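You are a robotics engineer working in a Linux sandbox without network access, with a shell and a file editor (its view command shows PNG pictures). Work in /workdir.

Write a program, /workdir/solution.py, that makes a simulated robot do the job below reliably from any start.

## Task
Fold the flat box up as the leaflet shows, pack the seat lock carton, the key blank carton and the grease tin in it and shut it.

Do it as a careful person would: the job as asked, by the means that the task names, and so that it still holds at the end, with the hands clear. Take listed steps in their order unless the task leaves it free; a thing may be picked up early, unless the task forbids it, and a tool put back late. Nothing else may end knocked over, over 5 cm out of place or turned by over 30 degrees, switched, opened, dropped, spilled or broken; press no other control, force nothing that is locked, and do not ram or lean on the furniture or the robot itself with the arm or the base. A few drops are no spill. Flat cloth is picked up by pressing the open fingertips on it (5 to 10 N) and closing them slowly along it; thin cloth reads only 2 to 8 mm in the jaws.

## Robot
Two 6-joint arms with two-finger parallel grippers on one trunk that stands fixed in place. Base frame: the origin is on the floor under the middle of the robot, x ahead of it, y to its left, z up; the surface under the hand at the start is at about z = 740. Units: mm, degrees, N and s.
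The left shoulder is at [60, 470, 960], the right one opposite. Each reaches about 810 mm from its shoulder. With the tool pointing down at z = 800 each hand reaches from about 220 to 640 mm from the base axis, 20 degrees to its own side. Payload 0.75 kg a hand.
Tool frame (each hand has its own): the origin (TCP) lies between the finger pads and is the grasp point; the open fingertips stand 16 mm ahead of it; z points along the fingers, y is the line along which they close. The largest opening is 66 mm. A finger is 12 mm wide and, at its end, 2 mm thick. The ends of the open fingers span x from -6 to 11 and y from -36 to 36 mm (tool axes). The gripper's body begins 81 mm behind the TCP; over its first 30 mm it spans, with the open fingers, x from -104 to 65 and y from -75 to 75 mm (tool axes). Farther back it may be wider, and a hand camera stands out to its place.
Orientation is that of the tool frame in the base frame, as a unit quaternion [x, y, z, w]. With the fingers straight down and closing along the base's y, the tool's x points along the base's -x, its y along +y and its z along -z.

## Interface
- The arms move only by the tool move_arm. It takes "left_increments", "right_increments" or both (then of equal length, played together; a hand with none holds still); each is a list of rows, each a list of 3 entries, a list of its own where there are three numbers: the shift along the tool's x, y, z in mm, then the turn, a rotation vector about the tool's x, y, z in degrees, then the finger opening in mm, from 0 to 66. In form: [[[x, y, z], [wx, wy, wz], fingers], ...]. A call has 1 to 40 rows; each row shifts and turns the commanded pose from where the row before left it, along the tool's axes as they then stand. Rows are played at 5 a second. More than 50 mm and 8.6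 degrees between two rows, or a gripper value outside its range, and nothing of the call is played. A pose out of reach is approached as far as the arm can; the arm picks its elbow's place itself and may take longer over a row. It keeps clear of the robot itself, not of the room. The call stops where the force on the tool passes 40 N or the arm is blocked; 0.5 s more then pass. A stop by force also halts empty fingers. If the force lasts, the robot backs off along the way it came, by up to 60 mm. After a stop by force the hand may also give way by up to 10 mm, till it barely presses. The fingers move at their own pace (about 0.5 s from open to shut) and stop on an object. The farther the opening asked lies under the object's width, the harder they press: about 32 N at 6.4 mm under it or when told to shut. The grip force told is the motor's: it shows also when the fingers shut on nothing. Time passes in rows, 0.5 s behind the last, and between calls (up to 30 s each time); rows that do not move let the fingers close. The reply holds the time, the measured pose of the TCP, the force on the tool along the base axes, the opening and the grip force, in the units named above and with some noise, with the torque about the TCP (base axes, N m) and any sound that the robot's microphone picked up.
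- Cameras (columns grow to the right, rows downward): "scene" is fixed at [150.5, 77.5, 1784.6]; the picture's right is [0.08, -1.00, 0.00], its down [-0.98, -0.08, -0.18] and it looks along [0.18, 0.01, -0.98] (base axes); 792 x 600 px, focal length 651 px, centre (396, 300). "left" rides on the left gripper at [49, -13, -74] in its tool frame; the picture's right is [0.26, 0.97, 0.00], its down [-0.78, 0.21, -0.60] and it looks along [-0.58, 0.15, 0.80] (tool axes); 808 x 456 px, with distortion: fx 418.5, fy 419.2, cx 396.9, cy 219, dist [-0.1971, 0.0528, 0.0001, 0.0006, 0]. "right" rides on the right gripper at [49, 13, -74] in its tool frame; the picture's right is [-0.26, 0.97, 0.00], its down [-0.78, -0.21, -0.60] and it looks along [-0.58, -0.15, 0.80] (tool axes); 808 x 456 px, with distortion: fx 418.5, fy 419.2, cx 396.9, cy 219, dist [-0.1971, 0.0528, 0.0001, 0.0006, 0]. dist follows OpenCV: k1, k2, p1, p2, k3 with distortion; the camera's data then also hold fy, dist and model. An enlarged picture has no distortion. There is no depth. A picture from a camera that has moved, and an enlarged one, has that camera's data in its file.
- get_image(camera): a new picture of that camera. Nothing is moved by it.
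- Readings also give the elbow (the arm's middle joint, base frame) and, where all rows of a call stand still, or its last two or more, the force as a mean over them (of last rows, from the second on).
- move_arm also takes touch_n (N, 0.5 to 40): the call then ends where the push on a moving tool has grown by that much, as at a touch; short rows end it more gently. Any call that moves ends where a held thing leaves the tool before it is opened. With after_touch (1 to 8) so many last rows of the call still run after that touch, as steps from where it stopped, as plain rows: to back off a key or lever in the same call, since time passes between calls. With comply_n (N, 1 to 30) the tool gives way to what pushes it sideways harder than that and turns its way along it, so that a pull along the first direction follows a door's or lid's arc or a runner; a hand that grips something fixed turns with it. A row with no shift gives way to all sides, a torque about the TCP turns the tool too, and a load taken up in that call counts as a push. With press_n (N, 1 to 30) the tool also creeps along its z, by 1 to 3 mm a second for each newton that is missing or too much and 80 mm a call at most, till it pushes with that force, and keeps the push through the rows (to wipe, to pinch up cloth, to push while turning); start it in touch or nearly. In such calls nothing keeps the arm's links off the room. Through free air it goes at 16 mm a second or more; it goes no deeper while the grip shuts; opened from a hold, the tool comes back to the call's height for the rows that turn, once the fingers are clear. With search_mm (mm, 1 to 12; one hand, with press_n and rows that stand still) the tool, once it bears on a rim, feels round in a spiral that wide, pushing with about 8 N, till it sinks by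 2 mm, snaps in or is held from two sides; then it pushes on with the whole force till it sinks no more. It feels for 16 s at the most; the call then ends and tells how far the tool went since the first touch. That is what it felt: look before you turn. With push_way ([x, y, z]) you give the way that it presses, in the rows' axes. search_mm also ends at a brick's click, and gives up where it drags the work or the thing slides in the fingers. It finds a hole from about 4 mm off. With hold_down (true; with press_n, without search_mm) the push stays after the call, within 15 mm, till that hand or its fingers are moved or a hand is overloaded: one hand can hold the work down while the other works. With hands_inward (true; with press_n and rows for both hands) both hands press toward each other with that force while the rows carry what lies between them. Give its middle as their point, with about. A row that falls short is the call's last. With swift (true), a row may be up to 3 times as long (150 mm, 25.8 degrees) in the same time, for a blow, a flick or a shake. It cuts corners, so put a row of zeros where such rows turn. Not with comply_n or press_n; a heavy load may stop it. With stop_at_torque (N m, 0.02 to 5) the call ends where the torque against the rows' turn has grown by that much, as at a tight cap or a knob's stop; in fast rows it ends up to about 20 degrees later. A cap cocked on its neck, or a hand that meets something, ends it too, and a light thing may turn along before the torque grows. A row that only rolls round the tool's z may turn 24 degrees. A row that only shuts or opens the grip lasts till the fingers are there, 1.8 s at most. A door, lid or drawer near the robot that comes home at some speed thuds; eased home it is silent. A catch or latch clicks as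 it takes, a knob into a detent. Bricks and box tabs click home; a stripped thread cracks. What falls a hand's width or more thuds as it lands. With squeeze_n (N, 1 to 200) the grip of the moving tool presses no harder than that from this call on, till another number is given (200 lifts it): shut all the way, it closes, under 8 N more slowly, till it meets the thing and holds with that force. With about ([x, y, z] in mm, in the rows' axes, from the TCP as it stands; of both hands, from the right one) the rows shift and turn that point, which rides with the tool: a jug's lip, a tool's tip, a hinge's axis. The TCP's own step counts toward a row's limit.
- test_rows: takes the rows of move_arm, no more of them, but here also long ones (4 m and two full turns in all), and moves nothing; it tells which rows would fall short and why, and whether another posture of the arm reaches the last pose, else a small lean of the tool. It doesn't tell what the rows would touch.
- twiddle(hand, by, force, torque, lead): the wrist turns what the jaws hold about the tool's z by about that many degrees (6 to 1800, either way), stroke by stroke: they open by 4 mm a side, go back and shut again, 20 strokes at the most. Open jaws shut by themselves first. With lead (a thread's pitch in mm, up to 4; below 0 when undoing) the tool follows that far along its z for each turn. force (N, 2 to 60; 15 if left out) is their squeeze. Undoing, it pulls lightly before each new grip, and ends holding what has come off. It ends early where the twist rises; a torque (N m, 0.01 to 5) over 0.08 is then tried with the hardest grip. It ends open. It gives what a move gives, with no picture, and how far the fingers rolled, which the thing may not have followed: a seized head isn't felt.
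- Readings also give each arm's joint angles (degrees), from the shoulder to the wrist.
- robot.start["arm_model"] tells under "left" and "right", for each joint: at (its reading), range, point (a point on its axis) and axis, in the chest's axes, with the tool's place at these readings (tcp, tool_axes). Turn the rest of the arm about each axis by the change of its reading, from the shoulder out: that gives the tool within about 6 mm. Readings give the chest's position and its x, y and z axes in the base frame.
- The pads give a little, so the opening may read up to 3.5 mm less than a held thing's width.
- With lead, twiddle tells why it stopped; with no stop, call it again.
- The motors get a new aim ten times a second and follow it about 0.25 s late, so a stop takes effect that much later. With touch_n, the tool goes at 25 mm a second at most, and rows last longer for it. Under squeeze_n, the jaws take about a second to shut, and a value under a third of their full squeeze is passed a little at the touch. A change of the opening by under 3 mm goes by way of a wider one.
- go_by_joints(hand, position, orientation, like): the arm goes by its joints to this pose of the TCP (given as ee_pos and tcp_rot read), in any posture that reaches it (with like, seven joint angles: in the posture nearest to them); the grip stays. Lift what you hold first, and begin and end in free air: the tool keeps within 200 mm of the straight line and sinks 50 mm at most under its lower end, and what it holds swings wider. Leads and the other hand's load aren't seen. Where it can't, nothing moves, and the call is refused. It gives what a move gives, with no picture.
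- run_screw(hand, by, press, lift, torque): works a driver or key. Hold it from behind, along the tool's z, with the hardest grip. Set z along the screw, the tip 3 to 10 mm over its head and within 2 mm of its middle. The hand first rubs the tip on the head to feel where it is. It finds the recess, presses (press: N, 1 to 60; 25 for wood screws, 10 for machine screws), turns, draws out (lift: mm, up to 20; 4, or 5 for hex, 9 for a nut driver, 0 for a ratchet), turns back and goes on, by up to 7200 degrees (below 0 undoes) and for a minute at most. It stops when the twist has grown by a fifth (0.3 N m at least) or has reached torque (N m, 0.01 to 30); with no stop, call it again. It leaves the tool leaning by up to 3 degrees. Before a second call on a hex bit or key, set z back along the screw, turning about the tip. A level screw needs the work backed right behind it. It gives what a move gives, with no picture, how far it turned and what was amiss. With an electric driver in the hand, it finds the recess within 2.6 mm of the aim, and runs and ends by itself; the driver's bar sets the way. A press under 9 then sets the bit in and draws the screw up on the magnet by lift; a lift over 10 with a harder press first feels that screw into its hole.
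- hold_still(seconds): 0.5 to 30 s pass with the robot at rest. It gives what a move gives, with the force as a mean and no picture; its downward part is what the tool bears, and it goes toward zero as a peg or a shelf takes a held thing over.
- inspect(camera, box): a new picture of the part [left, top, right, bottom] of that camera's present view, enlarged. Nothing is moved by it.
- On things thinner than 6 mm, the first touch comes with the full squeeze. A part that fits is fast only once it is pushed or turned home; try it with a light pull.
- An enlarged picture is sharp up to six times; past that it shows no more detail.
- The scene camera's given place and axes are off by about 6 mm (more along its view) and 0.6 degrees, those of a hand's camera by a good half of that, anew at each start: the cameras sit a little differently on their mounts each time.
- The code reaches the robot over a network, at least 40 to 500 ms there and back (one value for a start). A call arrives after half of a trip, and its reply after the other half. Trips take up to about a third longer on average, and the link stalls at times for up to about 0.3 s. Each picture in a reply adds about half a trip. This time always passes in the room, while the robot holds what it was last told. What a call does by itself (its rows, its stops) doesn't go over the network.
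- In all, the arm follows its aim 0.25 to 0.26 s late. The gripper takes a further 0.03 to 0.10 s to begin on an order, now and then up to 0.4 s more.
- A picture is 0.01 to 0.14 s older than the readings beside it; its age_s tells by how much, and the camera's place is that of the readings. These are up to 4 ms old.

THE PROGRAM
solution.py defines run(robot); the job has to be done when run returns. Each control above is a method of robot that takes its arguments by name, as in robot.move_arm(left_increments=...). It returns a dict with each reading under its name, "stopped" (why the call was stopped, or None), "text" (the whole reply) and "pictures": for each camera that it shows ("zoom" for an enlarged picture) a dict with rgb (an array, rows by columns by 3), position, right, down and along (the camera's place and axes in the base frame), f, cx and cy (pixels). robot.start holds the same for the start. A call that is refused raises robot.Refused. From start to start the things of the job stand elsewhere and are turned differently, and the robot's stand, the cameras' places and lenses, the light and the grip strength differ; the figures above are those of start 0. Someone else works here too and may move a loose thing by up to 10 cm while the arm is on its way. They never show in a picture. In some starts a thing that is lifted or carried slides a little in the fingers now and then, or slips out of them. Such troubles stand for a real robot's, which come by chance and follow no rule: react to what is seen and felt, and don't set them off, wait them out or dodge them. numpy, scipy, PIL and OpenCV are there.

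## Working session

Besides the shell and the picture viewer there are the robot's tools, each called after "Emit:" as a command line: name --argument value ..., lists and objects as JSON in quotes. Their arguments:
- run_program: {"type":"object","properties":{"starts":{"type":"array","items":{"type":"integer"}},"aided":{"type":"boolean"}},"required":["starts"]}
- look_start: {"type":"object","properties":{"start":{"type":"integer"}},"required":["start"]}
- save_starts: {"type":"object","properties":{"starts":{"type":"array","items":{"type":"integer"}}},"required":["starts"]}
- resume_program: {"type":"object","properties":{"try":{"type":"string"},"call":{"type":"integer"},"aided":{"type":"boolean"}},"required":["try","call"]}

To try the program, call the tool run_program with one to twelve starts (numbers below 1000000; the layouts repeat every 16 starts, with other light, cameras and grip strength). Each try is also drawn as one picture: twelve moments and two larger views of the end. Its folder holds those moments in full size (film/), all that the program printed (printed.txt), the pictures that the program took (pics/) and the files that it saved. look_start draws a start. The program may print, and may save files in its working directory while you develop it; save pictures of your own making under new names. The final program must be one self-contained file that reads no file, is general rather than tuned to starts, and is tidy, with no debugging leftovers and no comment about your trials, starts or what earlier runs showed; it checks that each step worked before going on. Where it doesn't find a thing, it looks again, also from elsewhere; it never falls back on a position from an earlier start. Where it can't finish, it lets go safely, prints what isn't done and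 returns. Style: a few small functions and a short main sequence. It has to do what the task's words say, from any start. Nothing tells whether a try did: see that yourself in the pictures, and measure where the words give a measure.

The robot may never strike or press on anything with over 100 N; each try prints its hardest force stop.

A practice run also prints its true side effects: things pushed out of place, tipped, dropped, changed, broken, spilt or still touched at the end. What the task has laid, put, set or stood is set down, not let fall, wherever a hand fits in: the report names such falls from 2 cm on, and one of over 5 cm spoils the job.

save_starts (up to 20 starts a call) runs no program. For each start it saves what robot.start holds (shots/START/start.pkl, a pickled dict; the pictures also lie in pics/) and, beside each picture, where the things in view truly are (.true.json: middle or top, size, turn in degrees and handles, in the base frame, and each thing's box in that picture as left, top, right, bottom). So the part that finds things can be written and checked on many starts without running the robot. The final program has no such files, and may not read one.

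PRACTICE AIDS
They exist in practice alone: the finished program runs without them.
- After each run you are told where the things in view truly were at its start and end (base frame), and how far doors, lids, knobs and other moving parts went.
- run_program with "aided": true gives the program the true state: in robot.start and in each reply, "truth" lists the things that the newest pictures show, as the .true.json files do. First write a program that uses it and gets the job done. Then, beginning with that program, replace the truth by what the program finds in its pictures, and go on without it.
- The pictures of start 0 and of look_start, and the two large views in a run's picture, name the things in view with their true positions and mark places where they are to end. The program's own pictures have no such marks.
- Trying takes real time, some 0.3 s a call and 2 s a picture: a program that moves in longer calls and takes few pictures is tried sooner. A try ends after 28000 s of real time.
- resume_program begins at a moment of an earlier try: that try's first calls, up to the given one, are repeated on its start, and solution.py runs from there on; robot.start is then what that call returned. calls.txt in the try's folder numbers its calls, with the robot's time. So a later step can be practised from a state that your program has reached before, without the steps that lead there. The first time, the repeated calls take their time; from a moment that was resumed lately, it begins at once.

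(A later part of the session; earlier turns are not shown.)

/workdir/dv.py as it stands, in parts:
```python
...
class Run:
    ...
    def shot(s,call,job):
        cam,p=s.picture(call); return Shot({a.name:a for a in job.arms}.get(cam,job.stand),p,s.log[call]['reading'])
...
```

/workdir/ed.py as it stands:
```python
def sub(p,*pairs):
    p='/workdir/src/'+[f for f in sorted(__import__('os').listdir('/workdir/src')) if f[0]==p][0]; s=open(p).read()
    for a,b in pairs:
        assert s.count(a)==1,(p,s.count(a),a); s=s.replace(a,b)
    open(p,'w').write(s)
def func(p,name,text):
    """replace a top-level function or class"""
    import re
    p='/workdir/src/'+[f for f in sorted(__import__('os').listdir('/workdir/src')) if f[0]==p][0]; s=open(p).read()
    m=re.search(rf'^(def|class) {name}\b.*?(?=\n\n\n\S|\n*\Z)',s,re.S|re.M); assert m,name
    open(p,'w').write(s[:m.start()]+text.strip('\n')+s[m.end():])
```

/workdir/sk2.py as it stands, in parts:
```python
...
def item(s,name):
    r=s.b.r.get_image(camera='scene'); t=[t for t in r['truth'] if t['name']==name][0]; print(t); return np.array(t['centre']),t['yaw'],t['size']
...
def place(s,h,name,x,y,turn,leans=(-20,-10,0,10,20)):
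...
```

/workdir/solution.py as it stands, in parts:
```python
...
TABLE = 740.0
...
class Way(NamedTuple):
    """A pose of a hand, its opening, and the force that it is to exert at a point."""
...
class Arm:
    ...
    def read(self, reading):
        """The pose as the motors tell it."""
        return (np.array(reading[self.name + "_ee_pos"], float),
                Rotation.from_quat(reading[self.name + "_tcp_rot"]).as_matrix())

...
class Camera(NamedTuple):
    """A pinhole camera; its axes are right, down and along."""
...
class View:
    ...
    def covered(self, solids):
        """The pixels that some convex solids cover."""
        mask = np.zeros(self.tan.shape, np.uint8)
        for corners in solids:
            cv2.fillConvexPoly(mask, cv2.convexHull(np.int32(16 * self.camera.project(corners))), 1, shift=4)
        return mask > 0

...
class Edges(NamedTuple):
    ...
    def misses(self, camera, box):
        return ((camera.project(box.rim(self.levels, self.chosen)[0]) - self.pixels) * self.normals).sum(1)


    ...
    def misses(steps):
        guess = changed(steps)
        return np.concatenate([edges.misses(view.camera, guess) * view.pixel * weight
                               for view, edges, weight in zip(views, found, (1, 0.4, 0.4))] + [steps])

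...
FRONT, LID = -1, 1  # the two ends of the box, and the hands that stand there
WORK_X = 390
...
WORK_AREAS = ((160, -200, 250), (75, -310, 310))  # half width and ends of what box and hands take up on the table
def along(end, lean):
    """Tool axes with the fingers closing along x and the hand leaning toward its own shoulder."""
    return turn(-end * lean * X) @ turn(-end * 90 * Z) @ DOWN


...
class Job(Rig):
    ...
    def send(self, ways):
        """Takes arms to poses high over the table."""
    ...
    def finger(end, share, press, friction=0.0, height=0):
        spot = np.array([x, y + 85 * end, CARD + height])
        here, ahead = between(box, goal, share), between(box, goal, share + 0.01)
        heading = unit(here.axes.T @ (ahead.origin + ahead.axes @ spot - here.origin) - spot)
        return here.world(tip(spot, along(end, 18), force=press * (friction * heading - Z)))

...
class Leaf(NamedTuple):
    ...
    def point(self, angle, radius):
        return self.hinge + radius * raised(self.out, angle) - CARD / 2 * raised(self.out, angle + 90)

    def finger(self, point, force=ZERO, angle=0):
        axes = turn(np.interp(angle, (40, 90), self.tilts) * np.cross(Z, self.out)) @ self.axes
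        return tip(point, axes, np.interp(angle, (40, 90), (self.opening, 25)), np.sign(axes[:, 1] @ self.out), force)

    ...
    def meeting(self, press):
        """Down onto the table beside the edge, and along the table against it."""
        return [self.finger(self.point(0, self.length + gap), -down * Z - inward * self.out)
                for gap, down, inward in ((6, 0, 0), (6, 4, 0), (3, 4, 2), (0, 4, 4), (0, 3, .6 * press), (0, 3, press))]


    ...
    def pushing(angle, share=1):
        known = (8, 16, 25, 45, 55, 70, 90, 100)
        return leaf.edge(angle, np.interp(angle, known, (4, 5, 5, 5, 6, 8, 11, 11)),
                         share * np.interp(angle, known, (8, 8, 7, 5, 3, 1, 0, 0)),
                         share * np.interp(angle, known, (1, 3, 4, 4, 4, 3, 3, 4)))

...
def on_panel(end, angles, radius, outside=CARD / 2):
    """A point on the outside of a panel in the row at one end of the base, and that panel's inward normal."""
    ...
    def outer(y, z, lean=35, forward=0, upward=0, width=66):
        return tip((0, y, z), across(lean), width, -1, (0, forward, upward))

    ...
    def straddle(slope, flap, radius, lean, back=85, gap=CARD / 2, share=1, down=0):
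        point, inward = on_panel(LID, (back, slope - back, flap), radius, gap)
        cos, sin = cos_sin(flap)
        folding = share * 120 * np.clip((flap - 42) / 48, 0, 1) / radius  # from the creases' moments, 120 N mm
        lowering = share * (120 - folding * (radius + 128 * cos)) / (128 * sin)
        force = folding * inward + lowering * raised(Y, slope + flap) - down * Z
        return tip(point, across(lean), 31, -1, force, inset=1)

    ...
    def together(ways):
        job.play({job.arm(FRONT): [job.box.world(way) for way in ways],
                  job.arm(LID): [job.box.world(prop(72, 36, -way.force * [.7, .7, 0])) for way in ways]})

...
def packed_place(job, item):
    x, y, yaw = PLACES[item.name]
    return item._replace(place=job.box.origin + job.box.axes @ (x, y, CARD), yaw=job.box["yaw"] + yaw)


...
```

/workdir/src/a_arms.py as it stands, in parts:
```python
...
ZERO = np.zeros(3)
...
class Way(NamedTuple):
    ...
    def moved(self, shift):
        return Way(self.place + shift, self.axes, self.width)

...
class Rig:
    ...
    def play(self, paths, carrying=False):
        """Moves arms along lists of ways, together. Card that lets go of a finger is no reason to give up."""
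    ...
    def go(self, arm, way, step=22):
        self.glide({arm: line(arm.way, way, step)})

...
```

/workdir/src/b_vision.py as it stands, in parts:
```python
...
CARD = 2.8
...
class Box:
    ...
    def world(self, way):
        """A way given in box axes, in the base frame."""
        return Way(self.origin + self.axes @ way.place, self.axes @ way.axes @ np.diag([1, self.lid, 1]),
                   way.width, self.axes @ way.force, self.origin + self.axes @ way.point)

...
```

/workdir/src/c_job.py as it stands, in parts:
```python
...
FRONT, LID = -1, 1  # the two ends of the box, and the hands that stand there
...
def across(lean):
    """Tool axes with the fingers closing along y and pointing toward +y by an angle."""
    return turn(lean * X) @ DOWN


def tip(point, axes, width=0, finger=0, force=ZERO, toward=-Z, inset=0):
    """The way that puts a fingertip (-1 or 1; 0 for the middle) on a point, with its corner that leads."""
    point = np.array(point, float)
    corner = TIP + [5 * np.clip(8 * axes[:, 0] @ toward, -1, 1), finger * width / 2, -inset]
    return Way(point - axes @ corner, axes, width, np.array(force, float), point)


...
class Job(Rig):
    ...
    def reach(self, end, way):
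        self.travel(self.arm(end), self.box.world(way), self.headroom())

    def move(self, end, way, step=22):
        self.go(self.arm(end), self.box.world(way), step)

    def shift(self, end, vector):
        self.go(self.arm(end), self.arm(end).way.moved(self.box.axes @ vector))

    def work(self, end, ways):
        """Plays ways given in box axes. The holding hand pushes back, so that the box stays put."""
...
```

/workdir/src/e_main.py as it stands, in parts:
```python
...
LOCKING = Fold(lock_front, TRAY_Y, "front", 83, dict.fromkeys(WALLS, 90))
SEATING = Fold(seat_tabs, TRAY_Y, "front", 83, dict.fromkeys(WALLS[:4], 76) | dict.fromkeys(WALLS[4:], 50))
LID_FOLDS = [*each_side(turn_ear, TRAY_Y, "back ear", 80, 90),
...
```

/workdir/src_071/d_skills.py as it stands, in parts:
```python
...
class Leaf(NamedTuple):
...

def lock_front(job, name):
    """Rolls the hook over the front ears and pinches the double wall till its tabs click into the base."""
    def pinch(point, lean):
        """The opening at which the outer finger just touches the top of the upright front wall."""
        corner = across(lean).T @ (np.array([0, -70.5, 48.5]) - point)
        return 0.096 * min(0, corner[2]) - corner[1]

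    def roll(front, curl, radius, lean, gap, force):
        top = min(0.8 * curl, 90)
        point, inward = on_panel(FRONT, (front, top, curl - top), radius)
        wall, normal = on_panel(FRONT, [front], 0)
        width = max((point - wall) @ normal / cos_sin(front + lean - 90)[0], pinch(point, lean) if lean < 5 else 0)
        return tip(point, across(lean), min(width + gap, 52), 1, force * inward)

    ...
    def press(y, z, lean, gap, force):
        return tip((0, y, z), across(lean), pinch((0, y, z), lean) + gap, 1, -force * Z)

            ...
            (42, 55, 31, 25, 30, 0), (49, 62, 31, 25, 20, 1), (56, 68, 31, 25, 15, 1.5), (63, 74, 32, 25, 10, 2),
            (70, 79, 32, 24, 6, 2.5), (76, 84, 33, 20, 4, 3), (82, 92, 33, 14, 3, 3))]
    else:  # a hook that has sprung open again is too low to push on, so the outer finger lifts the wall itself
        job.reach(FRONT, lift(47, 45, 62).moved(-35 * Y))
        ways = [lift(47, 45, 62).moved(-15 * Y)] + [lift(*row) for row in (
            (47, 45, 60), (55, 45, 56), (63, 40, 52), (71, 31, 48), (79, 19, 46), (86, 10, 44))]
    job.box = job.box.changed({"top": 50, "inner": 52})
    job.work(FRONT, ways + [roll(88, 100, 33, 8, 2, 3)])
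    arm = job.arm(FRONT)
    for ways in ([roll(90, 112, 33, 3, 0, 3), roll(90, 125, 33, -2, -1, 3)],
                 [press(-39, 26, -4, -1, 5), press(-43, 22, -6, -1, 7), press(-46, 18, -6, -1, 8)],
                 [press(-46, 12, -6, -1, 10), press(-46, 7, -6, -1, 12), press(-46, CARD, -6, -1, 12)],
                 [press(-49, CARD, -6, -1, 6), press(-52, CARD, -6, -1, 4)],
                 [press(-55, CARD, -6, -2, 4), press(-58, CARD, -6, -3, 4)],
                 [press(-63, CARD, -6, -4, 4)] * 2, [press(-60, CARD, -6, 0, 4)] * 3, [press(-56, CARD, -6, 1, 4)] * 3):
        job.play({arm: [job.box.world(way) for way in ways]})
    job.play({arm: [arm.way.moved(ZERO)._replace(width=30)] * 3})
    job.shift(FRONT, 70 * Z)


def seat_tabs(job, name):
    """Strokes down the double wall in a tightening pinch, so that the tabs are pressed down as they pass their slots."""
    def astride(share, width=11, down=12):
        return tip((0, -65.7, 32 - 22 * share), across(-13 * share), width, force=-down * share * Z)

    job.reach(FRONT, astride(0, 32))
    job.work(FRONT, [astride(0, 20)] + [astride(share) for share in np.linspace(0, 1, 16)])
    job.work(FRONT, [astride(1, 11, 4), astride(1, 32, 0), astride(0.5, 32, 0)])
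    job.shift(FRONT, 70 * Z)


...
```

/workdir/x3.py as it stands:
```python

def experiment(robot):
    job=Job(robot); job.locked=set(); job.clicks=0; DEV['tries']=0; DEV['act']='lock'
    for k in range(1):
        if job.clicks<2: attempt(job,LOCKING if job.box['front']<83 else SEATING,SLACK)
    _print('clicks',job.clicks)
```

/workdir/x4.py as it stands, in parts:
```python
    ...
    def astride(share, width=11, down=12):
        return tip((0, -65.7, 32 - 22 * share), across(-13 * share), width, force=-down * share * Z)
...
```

```bash
cd /workdir; sed 's/ FS.*//' runs/078_start8/log.txt | cut -c1-200 | tail -22
```

```text
  bring 359
      363  l e[ 0.2 -0.5 -2. ] F[-5.  4.  7.] w66/0 | (400,3,2.3) front48 top47 inner57
      365  l e[-4.3 -2.2 -2.1] F[-7.  4.  9.] w66/0 | (401,3,2.3) front47 top47 inner57
      367  l e[-3.3 -2.5 -0.3] F[-7.  4. 12.] w66/0 | (401,3,2.2) front47 top47 inner57
      369  l e[ 1.6  0.7 -0.5] F[ 6. -3. 10.] w46/0 | (402,3,2.3) front46 top47 inner57
      371  l e[ 0.4  0.8 -0.3] F[-4.  5. 14.] w42/0 | (403,3,2.1) front46 top47 inner57
  look 373 hold (403,3,2.1) err(-4.9,-0.2,0.4) front46 top47/50 inner57
      377  r e[ 1.5 -3.3 -4.5] F[ -9. -11.   2.] w45/0 l e[ 0.1 -0.6 -0.2] F[-2.  0. 11.] w42/0 | (403,3,2.1) front77 top56 inner63
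      379  r e[ 2.8 -4.5 -2.3] F[ -9. -11.   4.] w35/0 | (403,3,2.1) front84 top62 inner75
      381  r e[ -4.7  -2.9 -12.9] F[-1. -0.  3.] w24/1 | (403,3,2.1) front88 top72 inner92
      383  r e[-5.3 -2.7 -0.8] F[-13. -16.  24.] w22/0 | (403,3,2.1) front88 top72 inner93
  NOTE 384 stopped in row 2 (right hand): the held thing left the tool; the commanded pose is now the measured one
      386  l e[ 0.6  0.4 -0.2] F[ 0. -1.  4.] w43/0 r e[-2.3 -0.6 -0.5] F[-11. -14.  10.] w17/3 | (404,4,3.2) front89 top73 inner98
      387  r e[-2.3 -0.6 -0.5] F[-11. -14.  10.] w17/3 | (404,4,3.2) front89 top73 inner98
      389  r e[-0.4  0.2  0. ] F[-2. -0. -2.] w11/8 | (404,5,3.2) front90 top70 inner109
      391  r e[-1.   1.4  0.1] F[ 9. 14. -0.] w9/21 | (404,5,3.2) front90 top70 inner110
      393  r e[-1.2  0.8 -0.1] F[5. 7. 0.] w11/5 | (404,4,2.7) front90 top70 inner108
      395  r e[-0.7 -1.5 -0.5] F[ -9. -14.  10.] w15/0 | (404,4,2.7) front90 top70 inner108
      399  l e[0.3 0.4 1.1] F[-0.  0. -0.] w43/0 | (404,6,3.1) front90 top70 inner105
  look 406  (404,6,3.0) err(-4.8,0.1,0.3) front90 top70/95 inner105/91 FBE86/93 NS92/96 NFE90/102 NBE88/93
```

```bash
cd /workdir && cat > /tmp/e.py <<'EOF'
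from ed import *
sub('d',('''                 [press(-63, CARD, -6, -4, 4)] * 2, [press(-60, CARD, -6, 0, 4)] * 3, [press(-56, CARD, -6, 1, 4)] * 3):
        job.play({arm: [job.box.world(way) for way in ways]})
    job.play({arm: [arm.way.moved(ZERO)._replace(width=30)] * 3})
    job.shift(FRONT, 70 * Z)
''','''                 [press(-63, CARD, -6, -4, 4)] * 2, [press(-60, CARD, -6, 0, 4)] * 2):
        job.play({job.arm(FRONT): [job.box.world(way) for way in ways]})
    stroke_wall(job)
'''),('''    arm = job.arm(FRONT)
    for ways in ([roll(90, 112''','''    for ways in ([roll(90, 112'''),
('''def lock_front(job, name):
''','''def astride(share, width, down=0):
    """The fingers astride the double wall. With the share they sink and tilt, which tightens their pinch."""
    return tip((0, -65.7, 32 - 26 * share), across(-15 * share), width, force=-down * share * Z)


def stroke_wall(job):
    """Strokes down the double wall till the tabs click, pressing them down as they pass their slots. Then lets go."""
    for _ in range(4):
        if job.clicks < 2:
            job.work(FRONT, [astride(share, 18) for share in (0.6, 0.3, 0)]
                     + [astride(share, 11, 13) for share in np.linspace(0, 1, 18)] + [astride(1, 11, 4)])
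    arm = job.arm(FRONT)
    job.play({arm: [arm.way.moved(ZERO)._replace(width=32)] * 3})
    job.move(FRONT, astride(0, 32))
    job.shift(FRONT, 50 * Z)


def lock_front(job, name):
'''))
func('d','seat_tabs','''def seat_tabs(job, name):
    job.reach(FRONT, astride(0, 32))
    stroke_wall(job)
''')
EOF
PYTHONPATH=. python3 /tmp/e.py; ./build dev resume=072_start8:359 exp=x3.py peek=lock
```

```text
resume 072_start8 (359, 'bring') 572.3
```

Emit:
resume_program --try "072_start8" --call 359 --aided true

```text
start 8: the program ran to its end; ended at 622 s after 50 calls; force stops 0; side effects: none; picture: runs/079_start8/film.png
truly, at the start (base frame, mm): flat box middle [412.0, -2.0, 741.0], turned 19.0 degrees; seat lock carton middle [446.0, -297.0, 751.0], turned -120.0 degrees; flat box inside top [411.0, 0.0, 743.0], turned 19.0 degrees; key blank carton middle [338.0, -325.0, 749.0], turned 176.0 degrees; grease tin middle [439.0, 394.0, 750.0], turned -37.0 degrees; flat box left back ear middle [282.0, 51.0, 741.0], turned to 0.0 degrees (shut 90.0, open 0.0); flat box left lid wing middle [262.0, 140.0, 741.0], turned to 0.0 degrees (shut 90.0, open 0.0); flat box left front ear middle [344.0, -126.0, 741.0], turned to -0.0 degrees (shut 90.0, open 0.0); flat box back wall middle [381.0, 86.0, 741.0], turned to -0.0 degrees (shut 90.0, open 0.0); flat box lid middle [352.0, 169.0, 741.0], turned to 0.0 degrees (shut 90.0, open 0.0); flat box left side middle [312.0, -36.0, 741.0], turned to -0.0 degrees (shut 90.0, open 0.0); flat box lid flap middle [324.0, 247.0, 741.0], turned to 0.0 degrees (shut 90.0, open 0.0); flat box inner wall middle [460.0, -139.0, 741.0], turned to 0.0 degrees (shut 90.0, open 0.0); flat box wall top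 middle [451.0, -114.0, 741.0], turned to -0.0 degrees (shut 90.0, open 0.0); flat box front wall middle [442.0, -89.0, 741.0], turned to -0.0 degrees (shut 90.0, open 0.0); flat box right lid wing middle [440.0, 203.0, 741.0], turned to 0.0 degrees (shut 90.0, open 0.0)
truly, at the end (base frame, mm): flat box middle [407.0, 7.0, 741.0], turned 4.0 degrees; seat lock carton middle [540.0, -276.0, 751.0], turned 179.0 degrees; flat box inside top [407.0, 9.0, 743.0], turned 4.0 degrees; key blank carton middle [452.0, -365.0, 749.0], turned 180.0 degrees; grease tin middle [439.0, 394.0, 750.0], turned -37.0 degrees; flat box lid flap middle [387.0, 270.0, 742.0], turned to 0.0 degrees (shut 90.0, open 0.0); flat box left lid wing middle [299.0, 182.0, 742.0], turned to 0.2 degrees (shut 90.0, open 0.0); flat box lid middle [394.0, 187.0, 742.0], turned to -0.1 degrees (shut 90.0, open 0.0); flat box right lid wing middle [488.0, 197.0, 742.0], turned to 0.1 degrees (shut 90.0, open 0.0); flat box left back ear middle [348.0, 69.0, 764.0], turned to 88.3 degrees (shut 90.0, open 0.0); flat box back wall middle [400.0, 100.0, 742.0], turned to 0.1 degrees (shut 90.0, open 0.0); flat box wall top middle [412.0, -59.0, 789.0], turned to 80.6 degrees (shut 90.0, open 0.0); flat box front wall middle [413.0, -62.0, 765.0], turned to 89.5 degrees (shut 90.0, open 0.0); flat box inner wall middle [412.0, -55.0, 766.0], turned to 98.4 degrees (shut 90.0, open 0.0); flat box right back ear middle [458.0, 79.0, 765.0], turned to 86.4 degrees (shut 90.0, open 0.0); flat box right front ear middle [465.0, -55.0, 766.0], turned to 89.6 degrees (shut 90.0, open 0.0)
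truly, parts that move: flat box left back ear turns from 90 (shut) to 0 (open) degrees: 0 at the start, 0 to 94.4 on the way, 88.3 at the end; flat box left lid wing turns from 90 (shut) to 0 (open) degrees: 0 at the start, 0 to 0.2 on the way, 0.2 at the end; flat box left front ear turns from 90 (shut) to 0 (open) degrees: -0 at the start, -0 to 90.3 on the way, 89.6 at the end; flat box back wall turns from 90 (shut) to 0 (open) degrees: -0 at the start, -0 to 0.2 on the way, 0.1 at the end; flat box lid turns from 90 (shut) to 0 (open) degrees: 0 at the start, -0.3 to 0 on the way, -0.1 at the end; flat box left side turns from 90 (shut) to 0 (open) degrees: -0 at the start, -0 to 92 on the way, 91.6 at the end; flat box lid flap turns from 90 (shut) to 0 (open) degrees: 0 at the start, 0 to 0 on the way, 0 at the end; flat box inner wall turns from 90 (shut) to 0 (open) degrees: 0 at the start, 0 to 108.1 on the way, 98.4 at the end
clicks 2
BRIEF 409 cpu3 621.5  | (407,7,4.5) err(-4.8,-0.1,0.1) front90 top81/95 inner98/92 FFE90/85 FBE86/91 NFE90/100 NBE88/93
```

```bash
cd /workdir; sed 's/ FS.*//' runs/079_start8/log.txt | cut -c1-160 | tail -12; ./build dev
```

```text
  NOTE 384 stopped in row 2 (right hand): the held thing left the tool; the commanded pose is now the measured one
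      386  l e[-0.2  0.5 -0.4] F[-1.  0.  6.] w43/0 r e[-0.9 -0.1 -0.5] F[-12. -15.  13.] w17/1 | (405,4,3.4) front89 top73 inner98
      387  r e[-0.9 -0.1 -0.5] F[-12. -15.  13.] w17/1 | (405,4,3.4) front89 top73 inner98
  NOTE 388 stopped in row 2 (right hand): the held thing left the tool; the commanded pose is now the measured one
      390  l e[ 0.2  0.7 -0.5] F[ 3. -2.  6.] w43/0 r e[-1.  -0.7 -0.5] F[-10. -13.  11.] w10/7 | (406,5,2.8) front90 top72 inner108
      391  r e[-1.  -0.7 -0.5] F[-10. -13.  11.] w10/7 | (406,5,2.8) front90 top73 inner108
      393  r e[-1.3  0.8 -0.1] F[10. 14. -0.] w9/11 | (406,5,2.8) front90 top73 inner107
      395  r e[-1.5  1.3 -0.3] F[ 9. 14.  0.] w11/2 | (405,4,2.7) front90 top74 inner104
  NOTE 396 heard: click, click
      397  r e[-0.6  0.3 -1.4] F[-12. -16.  10.] w16/16 l e[ 0.4  1.  -0.7] F[ 1. -1.  6.] w43/0 | (407,6,4.0) front91 top81 inner99
      402  l e[ 0.3  0.9 -0.4] F[ 1.  0. -1.] w43/0 | (407,7,4.4) front90 top81 inner98
  look 409  (407,7,4.5) err(-4.8,-0.1,0.1) front90 top81/95 inner98/92 FFE90/85 FBE86/91 NFE90/100 NBE88/93
```

```bash
cd /workdir && awk 'length>120{print FILENAME":"FNR": "$0}' src/[a-y]_*.py; python3 -m pyflakes --version 2>/dev/null; cat ed.py
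```

```text
src/b_vision.py:170:         camera = Camera(place, np.stack([-Y, -X, -Z], 1), (place[2] - TABLE) / 4, (np.array([640, 760]) - place[1::-1]) / 4)
src/c_job.py:157:             self.send({arm: Way(np.array([300, 300 * arm.side, TABLE + height]), along(arm.side, 8), 66) for arm in free})
src/c_job.py:237:         good = [shot.mount for shot, edges in sightings.items() if (abs(edges.misses(shot.camera, job.box)) < 1.5).sum() > 40]
src/c_job.py:362:     return top.covered(solids + [np.array([(WORK_X + x, end * job.box.lid, TABLE) for x in (-half, half) for end in ends])
src/c_job.py:414:     return np.linspace(0, 1, 2 + int((np.linalg.norm(goal.origin - box.origin) + 3 * abs(goal["yaw"] - box["yaw"])) / step))
src/d_skills.py:32:                 for gap, down, inward in ((6, 0, 0), (6, 4, 0), (3, 4, 2), (0, 4, 4), (0, 3, .6 * press), (0, 3, press))]
src/d_skills.py:65:     job.work(leaf.end, [pushing(angle) for angle in np.linspace(90, limit, 2 + (limit - 90) // 10)] + [pushing(limit, 1.3)])
src/d_skills.py:114:     job.work(end, [under(*row) for row in ((8, -14, 110), (15, -13, 150), (22, -12, 195), (32, -11, 200), (44, -10, 165))])
src/d_skills.py:185:     job.work(FRONT, [outer(max(y, beside), z) for y, z in ((-150, 9), (-140, 6), (-130, 4.5))] + [outer(-122, 4, 35, 1)])
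src/d_skills.py:295:         return tip(on_panel(LID, (back, lid, flap), radius, 0)[0], across(back + lid + flap - 90), width, 0, force, inset=8)
src/d_skills.py:354:     together([straddle(slope, flap, 24, lean, down=.5) for slope, flap, lean in ((151, 106, 24), (156, 106, 29), (160, 105, 33))])
src/e_main.py:81:             job.packed -= {item.name for item in goods if np.linalg.norm(item.place - packed_place(job, item).place) > 15}
def sub(p,*pairs):
    p='/workdir/src/'+[f for f in sorted(__import__('os').listdir('/workdir/src')) if f[0]==p][0]; s=open(p).read()
    for a,b in pairs:
        assert s.count(a)==1,(p,s.count(a),a); s=s.replace(a,b)
    open(p,'w').write(s)
def func(p,name,text):
    """replace a top-level function or class"""
    import re
    p='/workdir/src/'+[f for f in sorted(__import__('os').listdir('/workdir/src')) if f[0]==p][0]; s=open(p).read()
    m=re.search(rf'^(def|class) {name}\b.*?(?=\n\n\n\S|\n*\Z)',s,re.S|re.M); assert m,name
    open(p,'w').write(s[:m.start()]+text.strip('\n')+s[m.end():])
```

```bash
cd /workdir && cat > /tmp/e.py <<'EOF'
from ed import *
sub('b',('''        camera = Camera(place, np.stack([-Y, -X, -Z], 1), (place[2] - TABLE) / 4, (np.array([640, 760]) - place[1::-1]) / 4)
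''','''        centre = (np.array([640, 760]) - place[1::-1]) / 4
        camera = Camera(place, np.stack([-Y, -X, -Z], 1), (place[2] - TABLE) / 4, centre)
'''))
sub('c',('''            self.send({arm: Way(np.array([300, 300 * arm.side, TABLE + height]), along(arm.side, 8), 66) for arm in free})
''','''            self.send({arm: Way(np.array([300, 300 * arm.side, TABLE + height]), along(arm.side, 8), 66)
                       for arm in free})
'''),('''        good = [shot.mount for shot, edges in sightings.items() if (abs(edges.misses(shot.camera, job.box)) < 1.5).sum() > 40]
''','''        good = [shot.mount for shot, edges in sightings.items()
                if (abs(edges.misses(shot.camera, job.box)) < 1.5).sum() > 40]
'''),('''    return top.covered(solids + [np.array([(WORK_X + x, end * job.box.lid, TABLE) for x in (-half, half) for end in ends])
                                 for half, *ends in WORK_AREAS])
''','''    areas = [np.array([(WORK_X + x, end * job.box.lid, TABLE) for x in (-half, half) for end in ends])
             for half, *ends in WORK_AREAS]
    return top.covered(solids + areas)
'''),('''    return np.linspace(0, 1, 2 + int((np.linalg.norm(goal.origin - box.origin) + 3 * abs(goal["yaw"] - box["yaw"])) / step))
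''','''    length = np.linalg.norm(goal.origin - box.origin) + 3 * abs(goal["yaw"] - box["yaw"])
    return np.linspace(0, 1, 2 + int(length / step))
'''))
sub('d',('''        return [self.finger(self.point(0, self.length + gap), -down * Z - inward * self.out)
                for gap, down, inward in ((6, 0, 0), (6, 4, 0), (3, 4, 2), (0, 4, 4), (0, 3, .6 * press), (0, 3, press))]
''','''        rows = (6, 0, 0), (6, 4, 0), (3, 4, 2), (0, 4, 4), (0, 3, .6 * press), (0, 3, press)
        return [self.finger(self.point(0, self.length + gap), -down * Z - inward * self.out)
                for gap, down, inward in rows]
'''),('''np.linspace(90, limit, 2 + (limit - 90) // 10)] + [pushing(limit, 1.3)])
''','''np.linspace(90, limit, 2 + (limit - 90) // 10)]
             + [pushing(limit, 1.3)])
'''),('''(22, -12, 195), (32, -11, 200), (44, -10, 165))])
''','''(22, -12, 195), (32, -11, 200),
                                           (44, -10, 165))])
'''),('''(-130, 4.5))] + [outer(-122, 4, 35, 1)])
''','''(-130, 4.5))]
             + [outer(-122, 4, 35, 1)])
'''),('''        return tip(on_panel(LID, (back, lid, flap), radius, 0)[0], across(back + lid + flap - 90), width, 0, force, inset=8)
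''','''        point = on_panel(LID, (back, lid, flap), radius, 0)[0]
        return tip(point, across(back + lid + flap - 90), width, 0, force, inset=8)
'''),('''    together([straddle(slope, flap, 24, lean, down=.5) for slope, flap, lean in ((151, 106, 24), (156, 106, 29), (160, 105, 33))])
''','''    together([straddle(*row, down=.5) for row in ((151, 106, 24, 24), (156, 106, 24, 29), (160, 105, 24, 33))])
'''))
sub('e',('''            job.packed -= {item.name for item in goods if np.linalg.norm(item.place - packed_place(job, item).place) > 15}
''','''            job.packed -= {item.name for item in goods
                           if np.linalg.norm(item.place - packed_place(job, item).place) > 15}
'''))
EOF
PYTHONPATH=. python3 /tmp/e.py; awk 'length>120{print FILENAME":"FNR": "$0}' src/[a-y]_*.py; ./build dev && python3 -c "import ast;ast.parse(open('solution.py').read())"
```

```text
(no output)
```

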